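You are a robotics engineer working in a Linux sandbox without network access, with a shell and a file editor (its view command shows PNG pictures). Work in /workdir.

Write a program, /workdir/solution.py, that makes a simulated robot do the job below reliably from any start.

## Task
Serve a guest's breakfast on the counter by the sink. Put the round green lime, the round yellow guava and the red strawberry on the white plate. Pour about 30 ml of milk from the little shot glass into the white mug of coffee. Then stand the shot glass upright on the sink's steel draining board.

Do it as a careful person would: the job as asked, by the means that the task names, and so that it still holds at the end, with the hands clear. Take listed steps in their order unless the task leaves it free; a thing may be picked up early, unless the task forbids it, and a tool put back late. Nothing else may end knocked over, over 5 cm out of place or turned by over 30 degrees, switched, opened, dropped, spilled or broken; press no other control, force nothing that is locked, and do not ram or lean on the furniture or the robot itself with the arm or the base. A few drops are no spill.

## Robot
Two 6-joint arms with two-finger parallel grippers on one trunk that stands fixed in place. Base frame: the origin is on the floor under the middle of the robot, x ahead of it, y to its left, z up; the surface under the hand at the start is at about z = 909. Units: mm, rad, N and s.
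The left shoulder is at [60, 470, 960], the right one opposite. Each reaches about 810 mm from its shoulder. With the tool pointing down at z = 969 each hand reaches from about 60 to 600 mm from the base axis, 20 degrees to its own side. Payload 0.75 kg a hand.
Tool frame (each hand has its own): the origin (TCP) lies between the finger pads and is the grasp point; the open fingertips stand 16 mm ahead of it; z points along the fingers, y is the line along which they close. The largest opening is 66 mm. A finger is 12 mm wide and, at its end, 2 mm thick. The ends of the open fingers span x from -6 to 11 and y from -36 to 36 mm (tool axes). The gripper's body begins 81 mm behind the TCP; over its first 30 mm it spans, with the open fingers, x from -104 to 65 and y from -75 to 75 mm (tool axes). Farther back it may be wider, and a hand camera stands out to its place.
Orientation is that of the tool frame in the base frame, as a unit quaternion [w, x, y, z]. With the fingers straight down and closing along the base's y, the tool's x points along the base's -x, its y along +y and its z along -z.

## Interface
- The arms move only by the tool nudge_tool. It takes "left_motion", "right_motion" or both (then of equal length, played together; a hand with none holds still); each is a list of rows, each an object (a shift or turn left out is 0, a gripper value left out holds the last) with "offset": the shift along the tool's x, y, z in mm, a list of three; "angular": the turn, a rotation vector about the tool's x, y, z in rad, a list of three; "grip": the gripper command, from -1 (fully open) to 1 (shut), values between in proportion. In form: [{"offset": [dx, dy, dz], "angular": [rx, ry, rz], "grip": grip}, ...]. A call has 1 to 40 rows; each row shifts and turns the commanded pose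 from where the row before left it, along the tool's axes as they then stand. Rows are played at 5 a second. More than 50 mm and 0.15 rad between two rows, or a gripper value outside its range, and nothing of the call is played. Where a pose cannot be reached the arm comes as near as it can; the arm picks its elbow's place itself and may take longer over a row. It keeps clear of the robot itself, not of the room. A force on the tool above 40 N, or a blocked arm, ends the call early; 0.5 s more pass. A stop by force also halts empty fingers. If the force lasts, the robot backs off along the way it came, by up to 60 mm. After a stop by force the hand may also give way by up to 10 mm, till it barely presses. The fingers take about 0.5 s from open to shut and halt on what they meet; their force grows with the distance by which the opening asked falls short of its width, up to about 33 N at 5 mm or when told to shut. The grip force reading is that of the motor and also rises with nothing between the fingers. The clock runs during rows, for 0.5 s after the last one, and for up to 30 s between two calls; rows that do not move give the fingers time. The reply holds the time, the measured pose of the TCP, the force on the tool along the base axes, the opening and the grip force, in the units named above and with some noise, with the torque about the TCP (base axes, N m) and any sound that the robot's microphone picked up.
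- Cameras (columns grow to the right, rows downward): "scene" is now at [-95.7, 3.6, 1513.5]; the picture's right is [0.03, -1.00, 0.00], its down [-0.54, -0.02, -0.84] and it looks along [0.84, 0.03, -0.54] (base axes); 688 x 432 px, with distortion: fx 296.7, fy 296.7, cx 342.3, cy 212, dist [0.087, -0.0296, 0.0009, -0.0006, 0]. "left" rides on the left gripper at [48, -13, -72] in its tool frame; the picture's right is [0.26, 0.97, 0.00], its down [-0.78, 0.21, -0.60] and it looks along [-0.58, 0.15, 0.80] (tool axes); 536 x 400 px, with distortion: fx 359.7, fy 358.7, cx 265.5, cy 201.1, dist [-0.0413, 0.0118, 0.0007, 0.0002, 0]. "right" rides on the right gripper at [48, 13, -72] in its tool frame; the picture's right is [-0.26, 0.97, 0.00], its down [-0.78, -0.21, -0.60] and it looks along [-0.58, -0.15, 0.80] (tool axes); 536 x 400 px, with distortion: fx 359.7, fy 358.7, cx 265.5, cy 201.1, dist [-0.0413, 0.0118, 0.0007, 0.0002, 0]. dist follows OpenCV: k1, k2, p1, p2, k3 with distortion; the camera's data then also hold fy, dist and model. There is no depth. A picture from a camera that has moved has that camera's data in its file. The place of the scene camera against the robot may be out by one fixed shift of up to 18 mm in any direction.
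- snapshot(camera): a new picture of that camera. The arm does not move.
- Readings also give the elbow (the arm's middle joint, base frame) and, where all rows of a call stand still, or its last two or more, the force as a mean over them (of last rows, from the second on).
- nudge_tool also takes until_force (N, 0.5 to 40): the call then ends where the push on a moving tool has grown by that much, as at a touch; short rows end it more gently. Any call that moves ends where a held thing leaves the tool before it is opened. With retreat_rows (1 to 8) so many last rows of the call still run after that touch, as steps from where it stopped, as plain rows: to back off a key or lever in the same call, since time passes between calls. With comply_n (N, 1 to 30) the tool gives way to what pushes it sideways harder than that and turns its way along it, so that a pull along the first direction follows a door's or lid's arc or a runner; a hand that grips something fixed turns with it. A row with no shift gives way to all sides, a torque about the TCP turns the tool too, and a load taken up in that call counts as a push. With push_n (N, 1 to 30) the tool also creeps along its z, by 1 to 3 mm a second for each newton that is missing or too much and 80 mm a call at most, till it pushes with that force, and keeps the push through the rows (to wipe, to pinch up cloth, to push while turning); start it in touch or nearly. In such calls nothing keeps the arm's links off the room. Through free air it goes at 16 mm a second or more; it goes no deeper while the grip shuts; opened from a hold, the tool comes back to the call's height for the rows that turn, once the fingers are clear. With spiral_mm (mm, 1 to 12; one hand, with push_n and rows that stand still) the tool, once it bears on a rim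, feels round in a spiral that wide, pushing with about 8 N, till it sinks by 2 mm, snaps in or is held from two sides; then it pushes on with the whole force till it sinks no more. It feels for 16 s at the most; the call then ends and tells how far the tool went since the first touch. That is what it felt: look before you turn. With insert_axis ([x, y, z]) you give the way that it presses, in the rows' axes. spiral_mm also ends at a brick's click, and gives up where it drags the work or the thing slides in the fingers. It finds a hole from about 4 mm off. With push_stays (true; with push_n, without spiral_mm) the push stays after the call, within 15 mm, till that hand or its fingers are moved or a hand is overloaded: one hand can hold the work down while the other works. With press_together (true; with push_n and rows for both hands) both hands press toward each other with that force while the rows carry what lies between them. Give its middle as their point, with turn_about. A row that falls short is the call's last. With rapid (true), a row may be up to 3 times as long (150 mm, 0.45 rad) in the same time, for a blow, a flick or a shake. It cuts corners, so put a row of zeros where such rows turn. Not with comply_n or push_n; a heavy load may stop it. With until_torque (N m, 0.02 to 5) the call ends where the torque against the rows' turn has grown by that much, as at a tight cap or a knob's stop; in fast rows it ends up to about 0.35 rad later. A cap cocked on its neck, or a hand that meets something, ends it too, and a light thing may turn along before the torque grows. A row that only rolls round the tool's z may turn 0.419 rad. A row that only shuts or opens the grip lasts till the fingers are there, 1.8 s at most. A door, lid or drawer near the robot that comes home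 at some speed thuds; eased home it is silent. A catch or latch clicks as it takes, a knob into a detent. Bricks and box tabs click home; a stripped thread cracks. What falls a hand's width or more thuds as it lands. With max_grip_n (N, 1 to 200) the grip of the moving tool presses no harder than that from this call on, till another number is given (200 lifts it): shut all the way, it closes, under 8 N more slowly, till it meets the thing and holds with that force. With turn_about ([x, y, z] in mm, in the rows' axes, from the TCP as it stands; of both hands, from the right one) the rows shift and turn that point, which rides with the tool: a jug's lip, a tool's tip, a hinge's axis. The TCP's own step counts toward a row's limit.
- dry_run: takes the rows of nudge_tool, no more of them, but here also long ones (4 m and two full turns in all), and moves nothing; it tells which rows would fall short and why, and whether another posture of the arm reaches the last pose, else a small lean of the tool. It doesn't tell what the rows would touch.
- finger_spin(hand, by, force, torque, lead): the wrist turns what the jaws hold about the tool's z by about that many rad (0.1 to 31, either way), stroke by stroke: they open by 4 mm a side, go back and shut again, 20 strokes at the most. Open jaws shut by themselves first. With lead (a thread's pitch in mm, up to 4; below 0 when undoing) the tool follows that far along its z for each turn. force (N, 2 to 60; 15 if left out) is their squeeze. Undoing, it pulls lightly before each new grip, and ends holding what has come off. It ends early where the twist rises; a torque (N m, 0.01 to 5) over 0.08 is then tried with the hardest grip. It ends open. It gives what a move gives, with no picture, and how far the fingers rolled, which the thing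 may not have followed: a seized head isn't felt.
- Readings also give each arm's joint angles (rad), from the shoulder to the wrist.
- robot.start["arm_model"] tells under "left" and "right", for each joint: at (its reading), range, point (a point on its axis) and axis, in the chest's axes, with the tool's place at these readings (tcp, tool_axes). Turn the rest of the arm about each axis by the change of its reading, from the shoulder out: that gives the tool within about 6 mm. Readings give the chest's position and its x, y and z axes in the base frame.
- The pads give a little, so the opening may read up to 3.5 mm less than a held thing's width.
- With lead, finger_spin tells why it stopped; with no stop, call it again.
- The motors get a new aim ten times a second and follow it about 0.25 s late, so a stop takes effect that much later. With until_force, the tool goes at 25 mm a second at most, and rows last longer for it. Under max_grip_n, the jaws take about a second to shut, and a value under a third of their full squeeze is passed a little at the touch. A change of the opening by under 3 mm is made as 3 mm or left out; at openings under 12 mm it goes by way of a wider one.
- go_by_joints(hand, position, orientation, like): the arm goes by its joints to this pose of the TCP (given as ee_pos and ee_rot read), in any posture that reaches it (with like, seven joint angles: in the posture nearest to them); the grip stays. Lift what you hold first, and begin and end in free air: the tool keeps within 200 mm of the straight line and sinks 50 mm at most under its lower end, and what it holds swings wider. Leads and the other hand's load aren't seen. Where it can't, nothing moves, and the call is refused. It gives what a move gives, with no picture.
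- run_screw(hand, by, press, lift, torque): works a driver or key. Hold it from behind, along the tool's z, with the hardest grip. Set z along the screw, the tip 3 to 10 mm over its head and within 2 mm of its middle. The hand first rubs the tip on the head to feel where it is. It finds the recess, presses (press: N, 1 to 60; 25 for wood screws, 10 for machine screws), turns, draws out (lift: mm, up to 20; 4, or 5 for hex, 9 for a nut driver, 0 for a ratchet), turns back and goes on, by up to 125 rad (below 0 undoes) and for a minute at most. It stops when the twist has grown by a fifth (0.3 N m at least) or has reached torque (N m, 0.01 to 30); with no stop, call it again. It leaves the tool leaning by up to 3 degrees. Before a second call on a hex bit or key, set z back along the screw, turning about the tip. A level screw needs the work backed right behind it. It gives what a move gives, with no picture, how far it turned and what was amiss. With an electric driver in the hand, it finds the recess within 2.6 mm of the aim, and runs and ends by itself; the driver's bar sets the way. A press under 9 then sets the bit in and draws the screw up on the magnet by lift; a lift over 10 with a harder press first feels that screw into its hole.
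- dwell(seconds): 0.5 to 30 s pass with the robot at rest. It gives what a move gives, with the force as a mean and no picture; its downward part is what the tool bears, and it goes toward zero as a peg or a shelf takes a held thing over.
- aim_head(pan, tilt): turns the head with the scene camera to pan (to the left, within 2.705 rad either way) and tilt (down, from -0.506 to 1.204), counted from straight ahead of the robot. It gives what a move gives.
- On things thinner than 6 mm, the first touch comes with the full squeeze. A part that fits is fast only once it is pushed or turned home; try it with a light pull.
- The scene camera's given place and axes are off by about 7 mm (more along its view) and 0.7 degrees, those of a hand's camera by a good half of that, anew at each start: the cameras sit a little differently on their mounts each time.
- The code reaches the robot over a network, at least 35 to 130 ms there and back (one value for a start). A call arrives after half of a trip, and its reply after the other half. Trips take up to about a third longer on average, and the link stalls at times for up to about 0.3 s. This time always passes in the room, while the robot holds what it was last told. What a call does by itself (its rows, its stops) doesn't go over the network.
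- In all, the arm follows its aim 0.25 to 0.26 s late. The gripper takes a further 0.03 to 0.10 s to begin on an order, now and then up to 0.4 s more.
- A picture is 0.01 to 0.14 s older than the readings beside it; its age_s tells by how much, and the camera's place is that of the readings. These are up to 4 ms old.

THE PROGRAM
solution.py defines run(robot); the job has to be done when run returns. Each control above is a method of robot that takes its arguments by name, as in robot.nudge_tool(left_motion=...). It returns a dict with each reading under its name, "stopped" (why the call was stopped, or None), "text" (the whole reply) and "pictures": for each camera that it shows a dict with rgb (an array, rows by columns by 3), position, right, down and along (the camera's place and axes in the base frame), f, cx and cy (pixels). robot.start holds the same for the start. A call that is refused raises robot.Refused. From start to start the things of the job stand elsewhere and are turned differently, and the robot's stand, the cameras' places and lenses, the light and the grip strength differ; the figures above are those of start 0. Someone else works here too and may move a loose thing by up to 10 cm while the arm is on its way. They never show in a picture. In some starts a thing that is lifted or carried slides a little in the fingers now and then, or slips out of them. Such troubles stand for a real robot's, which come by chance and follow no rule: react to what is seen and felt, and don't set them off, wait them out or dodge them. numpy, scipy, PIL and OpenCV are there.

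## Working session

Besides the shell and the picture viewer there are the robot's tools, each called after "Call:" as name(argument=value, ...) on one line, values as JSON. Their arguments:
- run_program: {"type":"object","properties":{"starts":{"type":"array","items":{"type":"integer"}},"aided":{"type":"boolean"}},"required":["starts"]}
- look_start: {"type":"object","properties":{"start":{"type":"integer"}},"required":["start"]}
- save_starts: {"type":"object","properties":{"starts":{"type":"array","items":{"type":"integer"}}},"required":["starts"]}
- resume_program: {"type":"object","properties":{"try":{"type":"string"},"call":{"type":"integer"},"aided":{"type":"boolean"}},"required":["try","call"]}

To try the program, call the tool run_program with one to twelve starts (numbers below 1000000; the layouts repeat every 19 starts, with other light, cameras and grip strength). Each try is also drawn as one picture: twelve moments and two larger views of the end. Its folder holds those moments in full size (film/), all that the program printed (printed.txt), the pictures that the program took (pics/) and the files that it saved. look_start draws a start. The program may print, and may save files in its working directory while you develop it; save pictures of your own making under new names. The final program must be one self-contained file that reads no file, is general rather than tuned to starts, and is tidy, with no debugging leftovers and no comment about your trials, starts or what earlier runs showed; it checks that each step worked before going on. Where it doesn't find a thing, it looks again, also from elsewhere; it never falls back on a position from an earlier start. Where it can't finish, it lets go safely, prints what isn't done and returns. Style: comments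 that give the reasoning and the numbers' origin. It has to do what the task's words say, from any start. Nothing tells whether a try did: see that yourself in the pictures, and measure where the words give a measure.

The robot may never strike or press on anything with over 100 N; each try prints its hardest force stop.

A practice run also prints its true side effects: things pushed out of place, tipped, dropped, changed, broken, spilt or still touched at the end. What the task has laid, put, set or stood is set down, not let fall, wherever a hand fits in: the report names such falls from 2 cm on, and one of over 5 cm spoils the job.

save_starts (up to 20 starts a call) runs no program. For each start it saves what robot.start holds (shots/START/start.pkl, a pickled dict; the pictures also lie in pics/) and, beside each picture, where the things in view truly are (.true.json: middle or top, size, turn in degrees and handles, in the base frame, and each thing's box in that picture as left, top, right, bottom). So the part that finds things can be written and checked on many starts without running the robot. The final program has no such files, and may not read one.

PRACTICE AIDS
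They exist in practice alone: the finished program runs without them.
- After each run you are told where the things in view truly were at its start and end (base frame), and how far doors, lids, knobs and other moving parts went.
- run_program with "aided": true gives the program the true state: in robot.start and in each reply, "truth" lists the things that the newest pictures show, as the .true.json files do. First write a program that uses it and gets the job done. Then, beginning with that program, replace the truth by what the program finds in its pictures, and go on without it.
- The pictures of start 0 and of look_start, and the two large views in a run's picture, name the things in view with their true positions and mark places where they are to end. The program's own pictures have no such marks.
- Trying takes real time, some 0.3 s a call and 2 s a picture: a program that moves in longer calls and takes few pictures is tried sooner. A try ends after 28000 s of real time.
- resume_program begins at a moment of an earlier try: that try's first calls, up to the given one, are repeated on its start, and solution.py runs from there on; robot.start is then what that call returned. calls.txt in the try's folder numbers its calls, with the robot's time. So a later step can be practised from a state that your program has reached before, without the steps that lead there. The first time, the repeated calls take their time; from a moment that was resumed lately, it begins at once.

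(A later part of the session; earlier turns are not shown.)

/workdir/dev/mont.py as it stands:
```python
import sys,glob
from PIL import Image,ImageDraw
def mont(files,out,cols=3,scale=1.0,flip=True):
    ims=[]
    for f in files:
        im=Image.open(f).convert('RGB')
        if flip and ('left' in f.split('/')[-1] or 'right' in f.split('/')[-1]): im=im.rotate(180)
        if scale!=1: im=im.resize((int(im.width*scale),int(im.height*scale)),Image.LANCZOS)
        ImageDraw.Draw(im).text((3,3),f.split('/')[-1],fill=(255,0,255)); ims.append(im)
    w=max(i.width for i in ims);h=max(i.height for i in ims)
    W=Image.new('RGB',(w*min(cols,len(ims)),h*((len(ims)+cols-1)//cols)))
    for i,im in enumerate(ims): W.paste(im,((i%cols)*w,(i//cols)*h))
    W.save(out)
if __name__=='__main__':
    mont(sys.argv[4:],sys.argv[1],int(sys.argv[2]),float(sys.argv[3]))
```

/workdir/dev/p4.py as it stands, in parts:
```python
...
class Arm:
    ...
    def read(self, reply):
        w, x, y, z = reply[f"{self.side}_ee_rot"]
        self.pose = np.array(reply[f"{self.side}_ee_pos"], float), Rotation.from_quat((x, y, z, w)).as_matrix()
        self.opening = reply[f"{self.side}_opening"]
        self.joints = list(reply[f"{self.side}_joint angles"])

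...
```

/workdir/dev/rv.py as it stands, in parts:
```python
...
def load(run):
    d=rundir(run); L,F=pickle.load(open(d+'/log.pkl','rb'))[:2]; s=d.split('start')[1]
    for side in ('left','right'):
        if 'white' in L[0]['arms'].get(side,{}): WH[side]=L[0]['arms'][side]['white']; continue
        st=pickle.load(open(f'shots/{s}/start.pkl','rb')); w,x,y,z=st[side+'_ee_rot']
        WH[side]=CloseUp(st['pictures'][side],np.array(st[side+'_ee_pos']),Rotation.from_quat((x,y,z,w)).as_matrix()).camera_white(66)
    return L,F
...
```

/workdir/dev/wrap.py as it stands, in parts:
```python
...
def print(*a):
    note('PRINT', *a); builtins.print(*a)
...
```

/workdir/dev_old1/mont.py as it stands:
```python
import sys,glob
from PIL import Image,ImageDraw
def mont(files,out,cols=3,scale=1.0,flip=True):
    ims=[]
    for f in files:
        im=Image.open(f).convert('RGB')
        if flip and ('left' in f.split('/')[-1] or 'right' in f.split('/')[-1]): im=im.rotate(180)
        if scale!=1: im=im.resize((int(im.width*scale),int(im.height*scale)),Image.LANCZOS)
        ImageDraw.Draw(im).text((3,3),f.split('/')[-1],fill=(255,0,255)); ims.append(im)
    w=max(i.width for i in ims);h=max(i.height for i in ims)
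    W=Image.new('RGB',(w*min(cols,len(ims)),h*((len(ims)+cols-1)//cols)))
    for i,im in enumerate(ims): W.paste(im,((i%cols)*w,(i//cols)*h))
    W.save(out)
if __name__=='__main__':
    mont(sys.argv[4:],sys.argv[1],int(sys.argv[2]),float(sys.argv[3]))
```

Call:
run_program(starts=[5,6,7,8], aided=true)

```text
start 5: the program ran to its end; ended at 184 s after 149 calls; force stops 0; side effects: shot tipped; spilled 40 ml or g; shot was dropped, not set down; something was spilt; picture: runs/008_start5/film.png
truly, at the start (base frame, mm): strawberry middle [302.0, -498.0, 937.0], turned -27.0 degrees; side plate top [340.0, -200.0, 931.0], turned -90.0 degrees; guava middle [365.0, -381.0, 946.0], turned -19.0 degrees; lime middle [387.0, -448.0, 944.0], turned 89.0 degrees; shot glass middle [361.0, 84.0, 963.0], turned -113.0 degrees; coffee mug middle [379.0, -18.0, 967.0], turned -22.0 degrees; draining board top [410.0, 235.0, 923.0], turned -90.0 degrees; small plate dial middle [472.0, -255.0, 974.0], turned to 0.0 degrees (shut 0.0, open 240.0); large plate dial middle [472.0, -465.0, 974.0], turned to 0.0 degrees (shut 0.0, open 240.0); side plate middle [340.0, -200.0, 935.0], turned -90.0 degrees; lid middle [505.0, 147.0, 1158.0], turned -115.0 degrees; tap spout middle [687.0, 496.0, 1097.0], turned to 0.0 degrees (shut -60.0, open 45.0); hot plate middle [590.0, -350.0, 957.0], turned -90.0 degrees; water bottle middle [505.0, 147.0, 1043.0], turned -115.0 degrees; sponge middle [350.0, -690.0, 939.0]; hot plate plug middle [480.0, -646.0, 940.0], turned 104.0 degrees
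truly, at the end (base frame, mm): strawberry middle [326.0, -212.0, 945.0], turned 39.0 degrees; side plate top [340.0, -200.0, 931.0], turned -90.0 degrees; guava middle [364.0, -221.0, 954.0], turned 45.0 degrees; lime middle [349.0, -162.0, 952.0], turned 86.0 degrees; shot glass middle [332.0, 120.0, 941.0], turned -134.0 degrees; coffee mug middle [379.0, -18.0, 967.0], turned -22.0 degrees; draining board top [410.0, 235.0, 923.0], turned -90.0 degrees; large plate dial middle [472.0, -465.0, 974.0], turned to 0.0 degrees (shut 0.0, open 240.0); sponge middle [350.0, -690.0, 939.0]; hot plate plug middle [480.0, -646.0, 940.0], turned 104.0 degrees; small plate dial middle [472.0, -255.0, 974.0], turned to 0.0 degrees (shut 0.0, open 240.0); side plate middle [340.0, -200.0, 935.0], turned -90.0 degrees; hot plate middle [590.0, -350.0, 957.0], turned -90.0 degrees; lid middle [505.0, 147.0, 1158.0], turned -115.0 degrees; tap spout middle [687.0, 496.0, 1097.0], turned to 0.0 degrees (shut -60.0, open 45.0); water bottle middle [505.0, 147.0, 1043.0], turned -115.0 degrees
truly, parts that move: small plate dial turns from 0 (shut) to 240 (open) degrees: 0 at the start, 0 to 0 on the way, 0 at the end; large plate dial turns from 0 (shut) to 240 (open) degrees: 0 at the start, 0 to 0 on the way, 0 at the end; tap spout turns from -60 (shut) to 45 (open) degrees: 0 at the start, 0 to 0 on the way, 0 at the end; cold tap turns from 0 (shut) to 120 (open) degrees: 0 at the start, 0 to 0 on the way, 0 at the end; hot tap turns from 0 (shut) to 120 (open) degrees: 0 at the start, 0 to 0 on the way, 0 at the end
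Trying again with the glass: the left arm stopped: stopped in row 5 (left hand): the held thing left the tool; the commanded pose is now the measured one.
Trying again with the glass: it is not where it was.
Trying again with the glass: it is not where it was.
Trying again with the glass: it is not where it was.
Trying again with the glass: it is not where it was.
Trying again with the glass: it is not where it was.
Trying again with the glass: it is not where it was.
Trying again with the glass: it is not where it was.
Not done: 0 ml of milk are poured, not 30; the glass is not seen standing on the draining board.

start 6: the program ran to its end; ended at 151 s after 127 calls; force stops 0; side effects: none; picture: runs/008_start6/film.png
truly, at the start (base frame, mm): strawberry middle [449.0, -466.0, 937.0], turned 76.0 degrees; side plate top [440.0, -200.0, 931.0], turned -90.0 degrees; guava middle [455.0, -370.0, 946.0], turned -88.0 degrees; lime middle [383.0, -389.0, 944.0], turned 27.0 degrees; shot glass middle [383.0, 10.0, 963.0], turned -47.0 degrees; coffee mug middle [511.0, -47.0, 967.0], turned 1.0 degrees; draining board top [510.0, 235.0, 923.0], turned -90.0 degrees; side plate middle [440.0, -200.0, 935.0], turned -90.0 degrees; small plate dial middle [572.0, -255.0, 974.0], turned to 0.0 degrees (shut 0.0, open 240.0); lid middle [605.0, 147.0, 1158.0], turned -115.0 degrees
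truly, at the end (base frame, mm): strawberry middle [408.0, -216.0, 946.0], turned 68.0 degrees; side plate top [440.0, -200.0, 931.0], turned -90.0 degrees; guava middle [470.0, -215.0, 954.0], turned -86.0 degrees; lime middle [435.0, -162.0, 952.0], turned 38.0 degrees; shot glass middle [506.0, 236.0, 963.0], turned -13.0 degrees; coffee mug middle [511.0, -47.0, 967.0], turned 1.0 degrees; draining board top [510.0, 235.0, 923.0], turned -90.0 degrees; large plate dial middle [572.0, -465.0, 974.0], turned to 0.0 degrees (shut 0.0, open 240.0); sponge middle [450.0, -690.0, 939.0]; side plate middle [440.0, -200.0, 935.0], turned -90.0 degrees; small plate dial middle [572.0, -255.0, 974.0], turned to 0.0 degrees (shut 0.0, open 240.0); hot plate plug middle [580.0, -647.0, 940.0], turned 104.0 degrees; lid middle [605.0, 147.0, 1158.0], turned -115.0 degrees
truly, parts that move: small plate dial turns from 0 (shut) to 240 (open) degrees: 0 at the start, 0 to 0 on the way, 0 at the end; large plate dial turns from 0 (shut) to 240 (open) degrees: 0 at the start, 0 to 0 on the way, 0 at the end
Breakfast is served, with 30 ml of milk in the coffee.

start 7: the program ran to its end; ended at 133 s after 114 calls; force stops 0; side effects: none; picture: runs/008_start7/film.png
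truly, at the start (base frame, mm): strawberry middle [360.0, -437.0, 937.0], turned 15.0 degrees; side plate top [390.0, -100.0, 931.0], turned -90.0 degrees; guava middle [382.0, -342.0, 946.0], turned -14.0 degrees; lime middle [387.0, -244.0, 944.0], turned -153.0 degrees; shot glass middle [420.0, 208.0, 963.0], turned -85.0 degrees; coffee mug middle [374.0, 94.0, 967.0], turned -64.0 degrees; draining board top [460.0, 335.0, 923.0], turned -90.0 degrees; sponge middle [400.0, -590.0, 939.0]; large plate dial middle [522.0, -365.0, 974.0], turned to 0.0 degrees (shut 0.0, open 240.0); hot plate plug middle [530.0, -546.0, 940.0], turned 104.0 degrees; lid middle [555.0, 247.0, 1158.0], turned -115.0 degrees; water bottle middle [555.0, 247.0, 1043.0], turned -115.0 degrees; lid middle [562.0, 172.0, 1158.0], turned -85.0 degrees; water bottle middle [562.0, 172.0, 1043.0], turned -85.0 degrees; small plate dial middle [522.0, -155.0, 974.0], turned to 0.0 degrees (shut 0.0, open 240.0); side plate middle [390.0, -100.0, 935.0], turned -90.0 degrees
truly, at the end (base frame, mm): strawberry middle [368.0, -104.0, 945.0], turned 16.0 degrees; side plate top [390.0, -100.0, 931.0], turned -90.0 degrees; guava middle [394.0, -131.0, 954.0], turned 40.0 degrees; lime middle [400.0, -72.0, 952.0], turned -155.0 degrees; shot glass middle [451.0, 336.0, 963.0], turned -59.0 degrees; coffee mug middle [374.0, 94.0, 967.0], turned -64.0 degrees; draining board top [460.0, 335.0, 923.0], turned -90.0 degrees; sponge middle [400.0, -590.0, 939.0]; large plate dial middle [522.0, -365.0, 974.0], turned to 0.0 degrees (shut 0.0, open 240.0); hot plate plug middle [530.0, -546.0, 940.0], turned 104.0 degrees; lid middle [555.0, 247.0, 1158.0], turned -115.0 degrees; water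 bottle middle [555.0, 247.0, 1043.0], turned -115.0 degrees; lid middle [562.0, 172.0, 1158.0], turned -85.0 degrees; water bottle middle [562.0, 172.0, 1043.0], turned -85.0 degrees; small plate dial middle [522.0, -155.0, 974.0], turned to 0.0 degrees (shut 0.0, open 240.0); side plate middle [390.0, -100.0, 935.0], turned -90.0 degrees
truly, parts that move: large plate dial turns from 0 (shut) to 240 (open) degrees: 0 at the start, 0 to 0 on the way, 0 at the end; small plate dial turns from 0 (shut) to 240 (open) degrees: 0 at the start, 0 to 0 on the way, 0 at the end; tap spout turns from -60 (shut) to 45 (open) degrees: 0 at the start, 0 to 0 on the way, 0 at the end
Breakfast is served, with 30 ml of milk in the coffee.

start 8: the program ran to its end; ended at 165 s after 135 calls; force stops 0; side effects: none; picture: runs/008_start8/film.png
truly, at the start (base frame, mm): strawberry middle [477.0, -478.0, 937.0], turned -69.0 degrees; side plate top [533.0, -112.0, 931.0], turned 4.0 degrees; guava middle [609.0, -328.0, 946.0], turned -125.0 degrees; lime middle [495.0, -280.0, 944.0], turned -14.0 degrees; shot glass middle [594.0, 164.0, 963.0], turned -51.0 degrees; coffee mug middle [567.0, 54.0, 967.0], turned 6.0 degrees; draining board top [610.0, 335.0, 923.0], turned -90.0 degrees; side plate middle [533.0, -112.0, 935.0], turned 4.0 degrees
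truly, at the end (base frame, mm): strawberry middle [505.0, -124.0, 945.0], turned -3.0 degrees; side plate top [533.0, -112.0, 931.0], turned 4.0 degrees; guava middle [550.0, -135.0, 954.0], turned -61.0 degrees; lime middle [516.0, -73.0, 952.0], turned 54.0 degrees; shot glass middle [599.0, 333.0, 963.0], turned -35.0 degrees; coffee mug middle [567.0, 54.0, 967.0], turned 6.0 degrees; draining board top [610.0, 335.0, 923.0], turned -90.0 degrees; sponge middle [550.0, -590.0, 939.0]; large plate dial middle [672.0, -365.0, 974.0], turned to 0.0 degrees (shut 0.0, open 240.0); hot plate plug middle [680.0, -546.0, 940.0], turned 104.0 degrees
truly, parts that move: large plate dial turns from 0 (shut) to 240 (open) degrees: 0 at the start, 0 to 0 on the way, 0 at the end; small plate dial turns from 0 (shut) to 240 (open) degrees: 0 at the start, 0 to 0 on the way, 0 at the end; coffee maker lid turns from 0 (shut) to 88 (open) degrees: -0 at the start, -0 to -0 on the way, -0 at the end; tap spout turns from -60 (shut) to 45 (open) degrees: 0 at the start, 0 to 0 on the way, 0 at the end
Breakfast is served, with 31 ml of milk in the coffee.
```

```bash
cd /workdir; sed -n 1,200p runs/008_start5/notes.txt | cut -c1-170 | head -70; grep -h -E "LIP|tip|level|sag|MOVED" runs/008_start[678]/notes.txt | grep -v "axis.*level 69\|axis.*level 70" | cut -c1-170
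```

```text
  5 survey mu [17,3] pl [15,6] gl [25,9] bo [20,8] li [13,0] gu [12,3] st [10,5]
  7 see lime err [-4.8,6.1] size 40.1
  9 see lime err [4.4,3.4] size 41.2
 11 see lime err [-0.9,2.1] size 42.3
 14 see lime err [-0.8,1.6] size 42.1
 15 grip right 0 37.2 tcp [385.7,-443.3,947.2] off [-0.9,-0.4,0.7] F [12.0,-0.0,0.0]
 18 scene plate [9.1,6.0]
 19 see lime err [-4.7,1.3] size 39.5
 19 sag 0.6 true 0.7
 21 grip right 49 49.0 tcp [344.5,-157.7,955.6] off [-0.9,0.3,-3.2] F [3.0,4.0,6.0]
 26 survey mu [10,4] pl [8,6] gl [18,10] bo [13,9] li [10,3] gu [4,4] st [3,6]
 28 see guava err [-2.9,4.1] size 46.2
 30 see guava err [-4.0,3.8] size 45.7
 32 see guava err [-4.2,3.6] size 45.9
 33 grip right 0 41.2 tcp [364.7,-377.5,945.8] off [0.7,-0.4,-3.2] F [6.0,1.0,9.0]
 36 scene plate [0.5,6.0]
 37 see guava err [-5.3,0.7] size 44.7
 37 sag -0.8 true 0.0
 39 grip right 52 52.1 tcp [361.4,-216.8,954.2] off [0.6,1.0,-2.6] F [2.0,2.0,6.0]
 44 survey mu [3,3] pl [0,6] gl [11,9] bo [6,8] li [2,2] gu [1,4] st [-4,5]
 46 see strawberry err [1.4,4.7] size 29.8
 48 see strawberry err [-2.0,7.9] size 30.2
 50 see strawberry err [-0.6,4.8] size 30.8
 51 grip right 0 29.1 tcp [301.4,-492.7,942.1] off [0.1,0.1,-1.9] F [-4.0,-0.0,6.0]
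 54 scene plate [0.5,9.0]
 55 see strawberry err [-8.9,-1.5] size 30.3
 55 sag 0.5 true -0.7
 57 grip right 41 40.9 tcp [313.3,-212.3,951.0] off [-0.1,0.9,-2.3] F [3.0,2.0,7.0]
 62 survey mu [4,3] pl [2,6] gl [12,9] bo [8,8] li [3,2] gu [4,3] st [1,4]
 64 survey mu [4,3] pl [2,6] gl [13,9] bo [7,8] li [3,2] gu [4,3] st [1,4]
 66 glass err [-2.1,17.5] -2.7 tool [11.3,-8.3,137.7] axis [3.6,-2.0] fit 0.63 tilt 0 level 72.5
 68 glass err [7.1,10.9] -8.2 tool [11.6,3.4,91.4] axis [-0.8,0.3] fit 0.67 tilt 0 level 70.0
 70 glass err [9.0,8.7] -5.6 tool [27.4,1.0,27.0] axis [-0.1,-0.5] fit 0.67 tilt 0 level 69.75
 73 glass err [8.7,8.6] -5.6 tool [29.8,-0.5,26.9] axis [0.1,-0.5] fit 0.70 tilt 0 level 69.75
 74 grip left 0 31.9 tcp [373.3,91.7,958.7] off [1.9,0.3,-0.8] F [-3.0,3.0,0.0]
 75 glass err [8.5,8.0] -5.6 tool [32.2,0.2,26.1] axis [1.3,-1.6] fit 0.66 tilt 0 level 69.5
 77 TEXT stopped in row 5 (left hand): the held thing left the tool; the commanded pose is now the measured one
 77 PRINT Trying again with the glass: the left arm stopped: stopped in row 5 (left hand): the held thing left the tool; the commanded pose is now the measured one.
 82 glass err [24.5,-67.0] 46.7 tool [-38.1,-40.7,156.7] axis [-3.4,10.2] fit 0.45 tilt 87
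 82 PRINT Trying again with the glass: it is not where it was.
 87 survey mu [3,3] gl [9,-231] bo [203,-90] li [8,-1] gu [10,0] st [6,1]
 89 glass err [26.7,-220.0] 21.5 tool [-13.8,19.6,154.8] axis [-1.6,-3.0] fit 0.43 tilt 87
 89 PRINT Trying again with the glass: it is not where it was.
 98 survey mu [2,3] gl [348,386] bo [-43,3] li [1,2] gu [2,3] st [-1,4] pl [0,6]
100 glass err [376.5,372.2] 31.9 tool [-36.5,-15.5,165.3] axis [-5.9,-2.2] fit 0.43 tilt 87
100 PRINT Trying again with the glass: it is not where it was.
109 survey mu [3,3] gl [-66,-287] bo [-45,3] li [2,2] gu [2,3] st [-1,4] pl [0,6]
111 glass err [-32.5,-243.0] 20.1 tool [18.4,44.5,128.4] axis [-2.1,-1.8] fit 0.44 tilt 87
111 PRINT Trying again with the glass: it is not where it was.
120 survey mu [3,3] gl [7,-238] bo [-44,3] li [1,2] gu [2,3] st [-1,4] pl [0,6]
122 glass err [26.3,-220.0] 23.0 tool [-11.3,28.1,153.9] axis [-2.8,-3.8] fit 0.44 tilt 87
122 PRINT Trying again with the glass: it is not where it was.
131 survey mu [4,3] gl [347,385] bo [-44,3] li [1,1] gu [3,3] st [-1,4] pl [0,6]
133 glass err [359.7,408.3] 32.1 tool [-23.1,19.7,155.2] axis [-3.8,3.8] fit 0.44 tilt 87
133 PRINT Trying again with the glass: it is not where it was.
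142 survey mu [3,3] gl [-67,-286] bo [-44,4] li [1,1] gu [2,3] st [-1,4] pl [0,6]
144 glass err [-54.6,-275.6] 15.9 tool [5.4,10.0,148.2] axis [4.5,-0.8] fit 0.33 tilt 87
144 PRINT Trying again with the glass: it is not where it was.
149 survey mu [3,3] pl [0,6] bo [-44,3] li [2,2] gu [2,3] st [-1,4]
149 PRINT Not done: 0 ml of milk are poured, not 30; the glass is not seen standing on the draining board.
 16 sag -1.2 true -0.7
 39 sag -1.7 true 0.6
 64 sag 1.0 true 0.2
 91 glass err [4.0,2.5] -3.0 tool [31.7,-0.5,28.3] axis [2.0,-1.2] fit 0.67 tilt 1 level 71.0
 95 LIP along -4.0 across 4.7 up 24.2 read-true [2.8,2.7,-5.1] tilt read 70.9 true 72
 97 tip -49.6 1 -5.0 tilt 72.2 mug err [9.3,-0.3]
 98 glass err [4.8,2.1] -2.6 tool [30.9,-0.3,29.0] axis [3.2,-1.3] fit 0.73 tilt 2 level 35.75
104 glass err [4.9,2.3] -2.7 tool [31.1,0.3,29.5] axis [1.8,0.6] fit 0.73 tilt 1 level 36.25
108 LIP along -3.6 across 3.6 up 22.2 read-true [2.7,3.4,-5.8] tilt read 73.5 true 75
110 tip -49.6 1 -5.0 tilt 75.1 mug err [9.3,-0.3]
111 glass err [4.3,2.1] -2.7 tool [30.7,-0.4,29.3] axis [3.1,-1.0] fit 0.73 tilt 2 level 30.75
113 glass err [8.5,0.5] -5.7 tool [32.6,-0.2,32.3] axis [0.0,-0.4] fit 0.54 tilt 2 level 32.5
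124 glass err [1.4,2.7] -2.5 tool [17.7,-1.0,101.6] axis [-1.9,-0.4] fit 0.65 tilt 0 level 31.5
 19 sag -3.9 true 0.9
 40 sag -0.5 true 1.0
 66 sag 0.6 true 1.9
 77 glass err [-4.9,1.9] 4.4 tool [-4.0,-6.7,143.4] axis [-2.4,-0.8] fit 0.60 tilt 0 level 66.5
 86 glass err [-1.5,-5.3] 1.2 tool [34.6,1.5,27.4] axis [-2.8,-0.7] fit 0.60 tilt 3 level 71.25
 90 LIP along 4.0 across -4.2 up 34.3 read-true [-4.3,-8.2,-1.6] tilt read 72.1 true 70
 92 tip -50.2 1 5.0 tilt 72.2 mug err [-3.9,-3.4]
 93 glass err [-0.5,-6.1] 1.7 tool [34.2,0.9,27.8] axis [-1.3,-0.1] fit 0.65 tilt 3 level 40.0
 95 glass err [-0.4,-6.2] 1.9 tool [34.5,1.3,27.4] axis [-1.2,-0.8] fit 0.65 tilt 3 level 40.0
 99 LIP along 3.9 across -3.3 up 30.1 read-true [-4.9,-6.4,-2.2] tilt read 77.5 true 75
101 tip -50.2 1 5.0 tilt 77.5 mug err [-3.9,-3.4]
102 glass err [-0.5,-6.2] 1.5 tool [33.7,1.8,27.5] axis [-2.6,-1.5] fit 0.62 tilt 3 level 30.0
104 glass err [-0.6,-5.6] 3.2 tool [34.1,-0.5,27.5] axis [-2.2,-0.5] fit 0.64 tilt 3 level 30.25
111 glass err [1.6,-4.6] 3.7 tool [11.2,0.7,105.6] axis [-2.7,-3.1] fit 0.59 tilt 0 level 31.0
 21 sag 0.7 true -2.5
 45 sag 0.1 true 1.1
 68 sag 0.9 true 0.1
 86 glass err [0.8,-2.9] 5.8 tool [17.8,3.1,77.1] axis [-3.9,-2.3] fit 0.67 tilt 0 level 68.25
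106 LIP along -1.5 across -6.6 up 29.7 read-true [-3.7,-9.3,3.7] tilt read 71.5 true 69
108 tip -40.6 1 -5.0 tilt 72.2 mug err [1.5,-1.2]
109 glass err [-1.1,-6.3] 4.4 tool [30.6,3.0,30.3] axis [-4.9,-1.9] fit 0.62 tilt 0 level 43.25
112 glass err [-1.3,-6.4] 4.2 tool [30.2,3.0,30.9] axis [-5.6,-0.4] fit 0.69 tilt 0 level 43.5
116 LIP along -1.6 across -7.1 up 24.0 read-true [-4.8,-8.7,2.4] tilt read 78.9 true 76
118 tip -40.6 1 -5.0 tilt 79.5 mug err [1.5,-1.2]
119 glass err [-0.5,-6.9] 3.9 tool [30.0,2.5,30.9] axis [-5.0,-0.6] fit 0.66 tilt 0 level 29.0
121 glass err [-0.4,-3.2] 5.6 tool [30.9,1.8,31.1] axis [-4.3,-1.7] fit 0.62 tilt 1 level 29.0
132 glass err [-1.0,-2.9] 8.9 tool [11.1,0.6,105.4] axis [-2.7,-1.9] fit 0.65 tilt 0 level 28.5
```

```bash
cd /workdir && cat > dev/tcall.py <<'E'
exec(open('dev/rv.py').read())
L,F=load(sys.argv[1]); side=sys.argv[2]
for i in range(int(sys.argv[3]),int(sys.argv[4])):
    e=L[i]; o=e['out']; rows=e['kw'].get(side+'_motion',[])
    if side+'_ee_pos' not in o: print(i,e['name'],e['kw']); continue
    print(i,e['name'][:6],len(rows),{k:v for k,v in e['kw'].items() if 'motion' not in k and k not in('like','orientation','position')},'t%.1f'%o['t'],o[side+'_ee_pos'],'goal',e['arms'][side]['goal'][0].round(),'F',o[side+'_ft_force'],'op',o[side+'_opening'],'gf',o[side+'_grip_force'],o['stopped'] or '')
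    if o['stopped']:
        print(e['text'][:900]); H=e['arms'][side]['pose'][1]; print([(H@r['offset']).round().tolist() for r in rows if 'offset' in r])
E
python3 dev/tcall.py 8.5 left 72 80; ls runs/008_start5/film; python3 dev/tcall.py 8.7 left 80 85
```

```text
72 snapshot {'camera': 'left'}
73 nudge_ 1 {'max_grip_n': 20} t87.9 [373.3, 91.7, 958.7] goal [371.  91. 959.] F [-2.9, 3.1, 0.2] op 31.9 gf 18.7 
74 snapshot {'camera': 'left'}
75 nudge_ 4 {} t89.5 [372.4, 92.6, 984.4] goal [371.  91. 984.] F [-0.1, -1.1, -10.2] op 31.9 gf 18.3 
76 nudge_ 15 {} t92.1 [371.8, 92.6, 1047.2] goal [ 366.  -11. 1072.] F [2.5, -1.0, 2.0] op 0.0 gf 16.1 stopped in row 5 (left hand): the held thing left the tool; the commanded pose is now the measured one
t: 92.1
left_ee_pos: [371.8, 92.6, 1047.2]
left_ee_rot: [0.348, 0.391, 0.837, -0.16]
left_ft_force: [2.5, -1.0, 2.0]
left_ft_torque: [0.25, 0.28, -0.02]
left_opening: 0.0
left_grip_force: 16.1
left_joint angles: [0.887, -0.007, 0.0, 1.82, -0.026, 0.543, 0.028]
left_elbow: [95.9, 425.8, 1259.9]
right_ee_pos: [301.4, -469.2, 1162.3]
right_ee_rot: [0.003, 0.001, 1.0, -0.001]
right_ft_force: [-0.4, -0.3, -1.6]
right_ft_torque: [0.03, -0.27, 0.01]
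right_opening: 65.8
right_grip_force: 0.0
right_joint angles: [0.005, -0.337, 0.0, 1.571, -0.002, 1.902, 0.005]
right_elbow: [17.0, -470.0, 1263.0]
left joints allow a turn about the tool's z of: [2.967, -2.967]
chest position: [-0.0, -0.1, 960.0]
chest axes: [[1.0, 0.0, 0.0], [0.0, 1.0, 0.0], [0.0, 0.0, 1.0]]
head pan, tilt: [-0.002, 0.75]
stopped in row 5 (left hand): the held thing left the tool; the commanded pose is now the measured one
[[-0.0, -0.0, 15.0], [-0.0, -0.0, 15.0], [-0.0, -0.0, 15.0], [-0.0, -0.0, 15.0], [-0.0, -0.0, 15.0], [-0.0, -0.0, 15.0], [1.0, -17.0, -20.0], [-0.0, -13.0, -0.0], [-0.0, -13.0, -0.0], [-0.0, -13.0, -0.0], [0.0, -13.0, -0.0], [0.0, -13.0, -0.0], [1.0, -13.0, -0.0], [1.0, -13.0, -0.0], [0.0, 0.0, 0.0]]
77 nudge_ 1 {'max_grip_n': 200} t93.2 [371.7, 92.6, 1047.1] goal [ 372.   93. 1047.] F [-0.3, 1.0, -0.3] op 66.1 gf 0.1 
78 nudge_ 6 {} t95.0 [337.1, 133.5, 1085.7] goal [ 338.  132. 1077.] F [9.8, -10.5, 3.0] op 66.1 gf 0.1 
79 go_by_ 0 {'hand': 'left'} t95.9 [336.7, 132.9, 1074.9] goal [ 338.  132. 1077.] F [-3.0, 3.2, 0.5] op 66.1 gf 0.0 
00_0s.png
01_23s.png
02_44s.png
03_59s.png
04_74s.png
05_93s.png
06_116s.png
07_129s.png
08_144s.png
09_158s.png
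10_171s.png
11_184s.png
80 snapshot {'camera': 'left'}
81 nudge_ 1 {'max_grip_n': 20} t87.3 [425.0, 201.3, 968.4] goal [424. 204. 968.] F [-10.2, 5.4, 0.1] op 32.4 gf 17.7 
82 snapshot {'camera': 'left'}
83 nudge_ 4 {} t88.9 [422.3, 201.9, 992.6] goal [424. 204. 993.] F [0.9, -1.3, -10.8] op 32.4 gf 17.6 
84 nudge_ 15 {} t92.6 [363.3, 104.0, 1079.0] goal [ 363.  104. 1081.] F [-7.4, 10.8, -5.0] op 32.4 gf 17.6 
```

View /workdir/runs/008_start5/film.png

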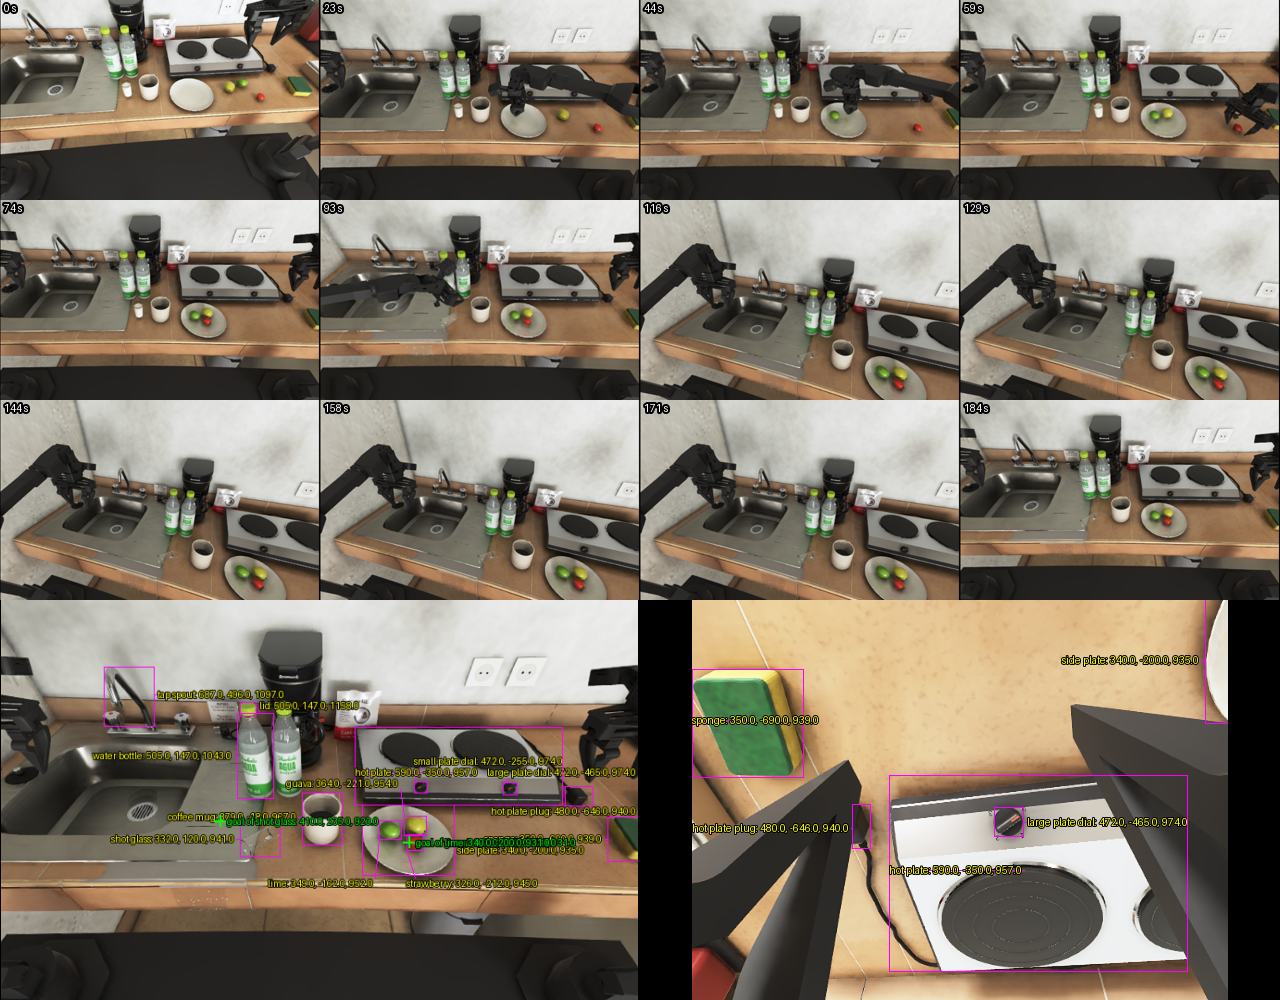

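```bash
cd /workdir && sed -n 72,80p runs/008_start5/calls.txt | cut -c1-150; cat > solution.py <<'E'
import numpy as np
from scipy.spatial.transform import Rotation
def run(robot):
    o = robot.nudge_tool(left_motion=[{"grip": 1}], max_grip_n=200)
    print(o["left_opening"], o["left_grip_force"])
    w, x, y, z = o["left_ee_rot"]; H = Rotation.from_quat((x, y, z, w)).as_matrix()
    robot.snapshot(camera="left")
    for i in range(4):
        o = robot.nudge_tool(left_motion=[{"offset": (np.array([0, 0, 15.]) @ H).tolist()}] * 2)
        print(o["t"], o["left_ee_pos"], o["left_opening"], o["left_grip_force"], o["stopped"])
        robot.snapshot(camera="left")
        if o["stopped"]: break
E
```

```text
72 85.6 s nudge_tool
73 85.7 s snapshot
74 87.9 s nudge_tool
75 88.0 s snapshot
76 89.5 s nudge_tool
77 92.1 s nudge_tool
78 93.2 s nudge_tool
79 95.0 s nudge_tool
80 95.9 s go_by_joints
```

Call:
resume_program(try="008_start5", call=73)

```text
start 5: the program ran to its end; ended at 90 s after 8 calls; force stops 0; side effects: shot tipped; spilled 39 ml or g; something was spilt; picture: runs/009_start5/film.png
truly, at the start (base frame, mm): strawberry middle [302.0, -498.0, 937.0], turned -27.0 degrees; side plate top [340.0, -200.0, 931.0], turned -90.0 degrees; guava middle [365.0, -381.0, 946.0], turned -19.0 degrees; lime middle [387.0, -448.0, 944.0], turned 89.0 degrees; shot glass middle [361.0, 84.0, 963.0], turned -113.0 degrees; coffee mug middle [379.0, -18.0, 967.0], turned -22.0 degrees; draining board top [410.0, 235.0, 923.0], turned -90.0 degrees; small plate dial middle [472.0, -255.0, 974.0], turned to 0.0 degrees (shut 0.0, open 240.0); large plate dial middle [472.0, -465.0, 974.0], turned to 0.0 degrees (shut 0.0, open 240.0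); side plate middle [340.0, -200.0, 935.0], turned -90.0 degrees; lid middle [505.0, 147.0, 1158.0], turned -115.0 degrees; tap spout middle [687.0, 496.0, 1097.0], turned to 0.0 degrees (shut -60.0, open 45.0); hot plate middle [590.0, -350.0, 957.0], turned -90.0 degrees; water bottle middle [505.0, 147.0, 1043.0], turned -115.0 degrees; sponge middle [350.0, -690.0, 939.0]; hot plate plug middle [480.0, -646.0, 940.0], turned 104.0 degrees
truly, at the end (base frame, mm): strawberry middle [326.0, -212.0, 945.0], turned 39.0 degrees; side plate top [340.0, -200.0, 931.0], turned -90.0 degrees; guava middle [364.0, -221.0, 954.0], turned 45.0 degrees; lime middle [349.0, -162.0, 952.0], turned 86.0 degrees; shot glass middle [359.0, 126.0, 941.0], turned -127.0 degrees; coffee mug middle [379.0, -18.0, 967.0], turned -22.0 degrees; draining board top [410.0, 235.0, 923.0], turned -90.0 degrees; water bottle middle [512.0, 72.0, 1043.0], turned -85.0 degrees; water bottle middle [505.0, 147.0, 1043.0], turned -115.0 degrees; lid middle [512.0, 72.0, 1158.0], turned -85.0 degrees; lid middle [505.0, 147.0, 1158.0], turned -115.0 degrees; large plate dial middle [472.0, -465.0, 974.0], turned to 0.0 degrees (shut 0.0, open 240.0); side plate middle [340.0, -200.0, 935.0], turned -90.0 degrees; coffee jug middle [657.0, 49.0, 1013.0], turned -128.0 degrees; sponge middle [350.0, -690.0, 939.0]; hot plate plug middle [480.0, -646.0, 940.0], turned 104.0 degrees
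truly, parts that move: small plate dial turns from 0 (shut) to 240 (open) degrees: 0 at the start, 0 to 0 on the way, 0 at the end; large plate dial turns from 0 (shut) to 240 (open) degrees: 0 at the start, 0 to 0 on the way, 0 at the end; tap spout turns from -60 (shut) to 45 (open) degrees: 0 at the start, 0 to 0 on the way, 0 at the end
31.9 33.0
87.7 [372.5, 91.8, 971.5] 31.9 33.0 None
88.7 [372.8, 91.6, 1001.4] 33.3 0.0 None
90.0 [373.2, 91.3, 1007.5] 0.0 25.6 stopped in row 1 (left hand): the held thing left the tool; the commanded pose is now the measured one
```

```bash
cd /workdir && ls runs/009_start5/pics | tail -12; python3 dev/mont.py pics/a.png 4 0.9 $(ls runs/009_start5/pics/*left.png | tail -4)
```

```text
088_left.json
088_left.png
090_left.json
090_left.png
092_left.json
092_left.png
094_left.json
094_left.png
097_left.json
097_left.png
```

View /workdir/pics/a.png

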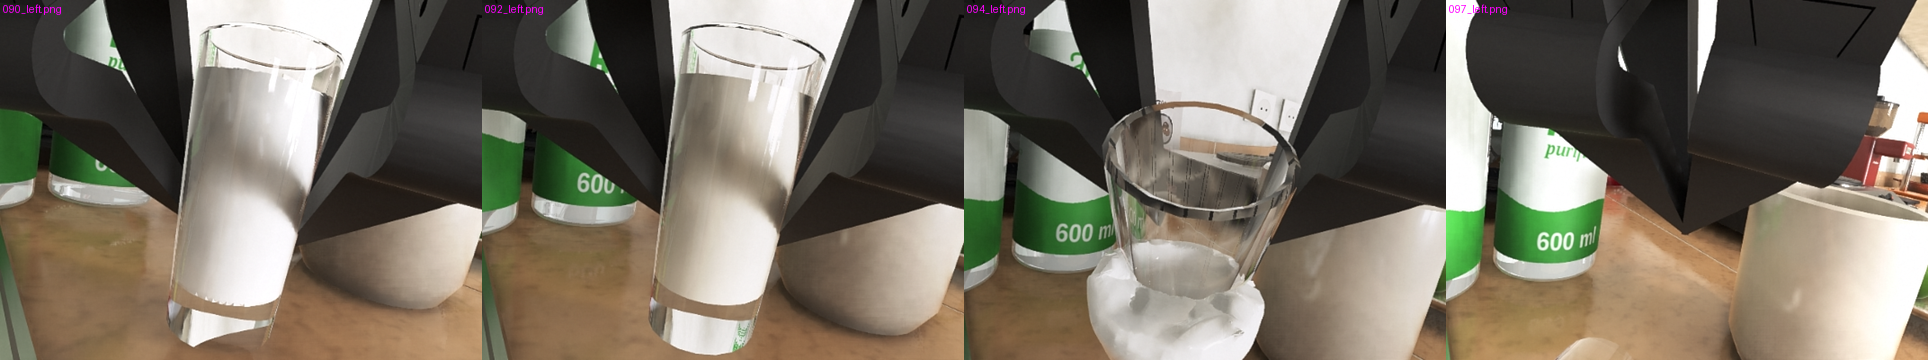

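```bash
cd /workdir && cat > solution.py <<'E'
import numpy as np
from scipy.spatial.transform import Rotation
def show(o):
    for t in o.get("truth") or []:
        if t["name"] == "shot glass": print("  glass", t["centre"], "tilt", t["tilt"], t["foot_top_z"])
def run(robot):
    o = robot.nudge_tool(left_motion=[{"grip": 1}], max_grip_n=200)
    w, x, y, z = o["left_ee_rot"]; H = Rotation.from_quat((x, y, z, w)).as_matrix()
    show(robot.snapshot(camera="left"))
    for i in range(2):
        o = robot.nudge_tool(left_motion=[{"offset": (np.array([0, 0, 15.]) @ H).tolist()}] * 2)
        print(o["t"], o["left_ee_pos"], o["left_opening"], o["left_grip_force"], o["stopped"])
        show(robot.snapshot(camera="left"))
    for i in range(7):
        show(robot.snapshot(camera="left"))
E
```

```text
(no output)
```

Call:
resume_program(try="008_start5", call=73, aided=true)

```text
start 5: the program ran to its end; ended at 89 s after 13 calls; force stops 0; side effects: shot is still touched; picture: runs/010_start5/film.png
truly, at the start (base frame, mm): strawberry middle [302.0, -498.0, 937.0], turned -27.0 degrees; side plate top [340.0, -200.0, 931.0], turned -90.0 degrees; guava middle [365.0, -381.0, 946.0], turned -19.0 degrees; lime middle [387.0, -448.0, 944.0], turned 89.0 degrees; shot glass middle [361.0, 84.0, 963.0], turned -113.0 degrees; coffee mug middle [379.0, -18.0, 967.0], turned -22.0 degrees; draining board top [410.0, 235.0, 923.0], turned -90.0 degrees; small plate dial middle [472.0, -255.0, 974.0], turned to 0.0 degrees (shut 0.0, open 240.0); large plate dial middle [472.0, -465.0, 974.0], turned to 0.0 degrees (shut 0.0, open 240.0); side plate middle [340.0, -200.0, 935.0], turned -90.0 degrees; lid middle [505.0, 147.0, 1158.0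], turned -115.0 degrees; tap spout middle [687.0, 496.0, 1097.0], turned to 0.0 degrees (shut -60.0, open 45.0); hot plate middle [590.0, -350.0, 957.0], turned -90.0 degrees; water bottle middle [505.0, 147.0, 1043.0], turned -115.0 degrees; sponge middle [350.0, -690.0, 939.0]; hot plate plug middle [480.0, -646.0, 940.0], turned 104.0 degrees
truly, at the end (base frame, mm): strawberry middle [326.0, -212.0, 945.0], turned 39.0 degrees; side plate top [340.0, -200.0, 931.0], turned -90.0 degrees; guava middle [364.0, -221.0, 954.0], turned 45.0 degrees; lime middle [349.0, -162.0, 952.0], turned 86.0 degrees; shot glass middle [364.0, 86.0, 1007.0], turned -113.0 degrees; coffee mug middle [379.0, -18.0, 967.0], turned -22.0 degrees; draining board top [410.0, 235.0, 923.0], turned -90.0 degrees; water bottle middle [512.0, 72.0, 1043.0], turned -85.0 degrees; water bottle middle [505.0, 147.0, 1043.0], turned -115.0 degrees; lid middle [512.0, 72.0, 1158.0], turned -85.0 degrees; lid middle [505.0, 147.0, 1158.0], turned -115.0 degrees; large plate dial middle [472.0, -465.0, 974.0], turned to 0.0 degrees (shut 0.0, open 240.0); side plate middle [340.0, -200.0, 935.0], turned -90.0 degrees; coffee jug middle [657.0, 49.0, 1013.0], turned -128.0 degrees; sponge middle [350.0, -690.0, 939.0]; hot plate plug middle [480.0, -646.0, 940.0], turned 104.0 degrees
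truly, parts that move: small plate dial turns from 0 (shut) to 240 (open) degrees: 0 at the start, 0 to 0 on the way, 0 at the end; large plate dial turns from 0 (shut) to 240 (open) degrees: 0 at the start, 0 to 0 on the way, 0 at the end; tap spout turns from -60 (shut) to 45 (open) degrees: 0 at the start, 0 to 0 on the way, 0 at the end
  glass [362.0, 85.0, 963.0] tilt 0 [923.0, 1003.0]
87.7 [372.4, 91.7, 971.6] 31.9 33.0 None
  glass [363.0, 85.0, 977.0] tilt 2 [936.0, 1018.0]
88.7 [372.7, 91.8, 1001.2] 31.9 33.1 None
  glass [364.0, 86.0, 1007.0] tilt 2 [966.0, 1048.0]
  glass [364.0, 86.0, 1007.0] tilt 2 [966.0, 1048.0]
  glass [364.0, 86.0, 1007.0] tilt 2 [966.0, 1048.0]
  glass [364.0, 86.0, 1007.0] tilt 2 [966.0, 1048.0]
  glass [364.0, 86.0, 1007.0] tilt 2 [966.0, 1048.0]
  glass [364.0, 86.0, 1007.0] tilt 2 [966.0, 1048.0]
  glass [364.0, 86.0, 1007.0] tilt 2 [966.0, 1048.0]
  glass [364.0, 86.0, 1007.0] tilt 2 [966.0, 1048.0]
```

```bash
cd /workdir && cat > dev/e5.py <<'E'
import numpy as np
from scipy.spatial.transform import Rotation
DZ = 14.0
def show(o):
    for t in o.get("truth") or []:
        if t["name"] == "shot glass": print("  glass", t["centre"], "tilt", t["tilt"], t["foot_top_z"])
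def run(robot):
    w, x, y, z = robot.nudge_tool(left_motion=[{}])["left_ee_rot"]; H = Rotation.from_quat((x, y, z, w)).as_matrix()
    up = lambda d, n: robot.nudge_tool(left_motion=[{"offset": (np.array([0, 0, d]) @ H).tolist()}] * n)
    up(DZ + 12, 1); print(up(-12, 1)["left_ee_pos"])
    o = robot.nudge_tool(left_motion=[{"grip": 1}], max_grip_n=20)
    robot.snapshot(camera="left")
    for d, n in ((10., 4), (15., 6), (0., 10)):
        o = up(d, n)
        print(o["t"], o["left_ee_pos"], o["left_opening"], o["left_grip_force"], o["stopped"])
        show(robot.snapshot(camera="left"))
        if o["stopped"]: break
    robot.dwell(seconds=1.0); show(robot.snapshot(camera="scene"))
E
cp dev/e5.py solution.py
```

```text
(no output)
```

Call:
resume_program(try="008_start5", call=73, aided=true)

```text
start 5: the program ran to its end; ended at 98 s after 13 calls; force stops 0; side effects: shot is still touched; picture: runs/011_start5/film.png
truly, at the start (base frame, mm): strawberry middle [302.0, -498.0, 937.0], turned -27.0 degrees; side plate top [340.0, -200.0, 931.0], turned -90.0 degrees; guava middle [365.0, -381.0, 946.0], turned -19.0 degrees; lime middle [387.0, -448.0, 944.0], turned 89.0 degrees; shot glass middle [361.0, 84.0, 963.0], turned -113.0 degrees; coffee mug middle [379.0, -18.0, 967.0], turned -22.0 degrees; draining board top [410.0, 235.0, 923.0], turned -90.0 degrees; small plate dial middle [472.0, -255.0, 974.0], turned to 0.0 degrees (shut 0.0, open 240.0); large plate dial middle [472.0, -465.0, 974.0], turned to 0.0 degrees (shut 0.0, open 240.0); side plate middle [340.0, -200.0, 935.0], turned -90.0 degrees; lid middle [505.0, 147.0, 1158.0], turned -115.0 degrees; tap spout middle [687.0, 496.0, 1097.0], turned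 to 0.0 degrees (shut -60.0, open 45.0); hot plate middle [590.0, -350.0, 957.0], turned -90.0 degrees; water bottle middle [505.0, 147.0, 1043.0], turned -115.0 degrees; sponge middle [350.0, -690.0, 939.0]; hot plate plug middle [480.0, -646.0, 940.0], turned 104.0 degrees
truly, at the end (base frame, mm): strawberry middle [326.0, -212.0, 945.0], turned 39.0 degrees; side plate top [340.0, -200.0, 931.0], turned -90.0 degrees; guava middle [364.0, -221.0, 954.0], turned 45.0 degrees; lime middle [349.0, -162.0, 952.0], turned 86.0 degrees; shot glass middle [363.0, 87.0, 1060.0], turned -110.0 degrees; coffee mug middle [379.0, -18.0, 967.0], turned -22.0 degrees; draining board top [410.0, 235.0, 923.0], turned -90.0 degrees; lid middle [512.0, 72.0, 1158.0], turned -85.0 degrees; water bottle middle [512.0, 72.0, 1043.0], turned -85.0 degrees; water bottle middle [505.0, 147.0, 1043.0], turned -115.0 degrees; large plate dial middle [472.0, -465.0, 974.0], turned to 0.0 degrees (shut 0.0, open 240.0); coffee jug middle [657.0, 49.0, 1013.0], turned -128.0 degrees; sponge middle [350.0, -690.0, 939.0]; side plate middle [340.0, -200.0, 935.0], turned -90.0 degrees; hot plate plug middle [480.0, -646.0, 940.0], turned 104.0 degrees; small plate dial middle [472.0, -255.0, 974.0], turned to 0.0 degrees (shut 0.0, open 240.0)
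truly, parts that move: small plate dial turns from 0 (shut) to 240 (open) degrees: 0 at the start, 0 to 0 on the way, 0 at the end; large plate dial turns from 0 (shut) to 240 (open) degrees: 0 at the start, 0 to 0 on the way, 0 at the end; tap spout turns from -60 (shut) to 45 (open) degrees: 0 at the start, 0 to 0 on the way, 0 at the end
[373.9, 88.7, 972.1]
91.9 [372.1, 91.0, 995.1] 32.8 18.2 None
  glass [360.0, 87.0, 967.0] tilt 11 [923.0, 1012.0]
93.7 [373.7, 90.0, 1084.9] 33.0 17.2 None
  glass [363.0, 88.0, 1057.0] tilt 11 [1013.0, 1102.0]
96.4 [373.8, 89.9, 1086.8] 32.8 17.3 None
  glass [363.0, 87.0, 1059.0] tilt 11 [1014.0, 1104.0]
  glass [363.0, 87.0, 1060.0] tilt 11 [1015.0, 1105.0]
```

```bash
cd /workdir && python3 dev/mont.py pics/a.png 4 0.9 $(ls runs/011_start5/pics/*left.png | tail -4)
```

```text
(no output)
```

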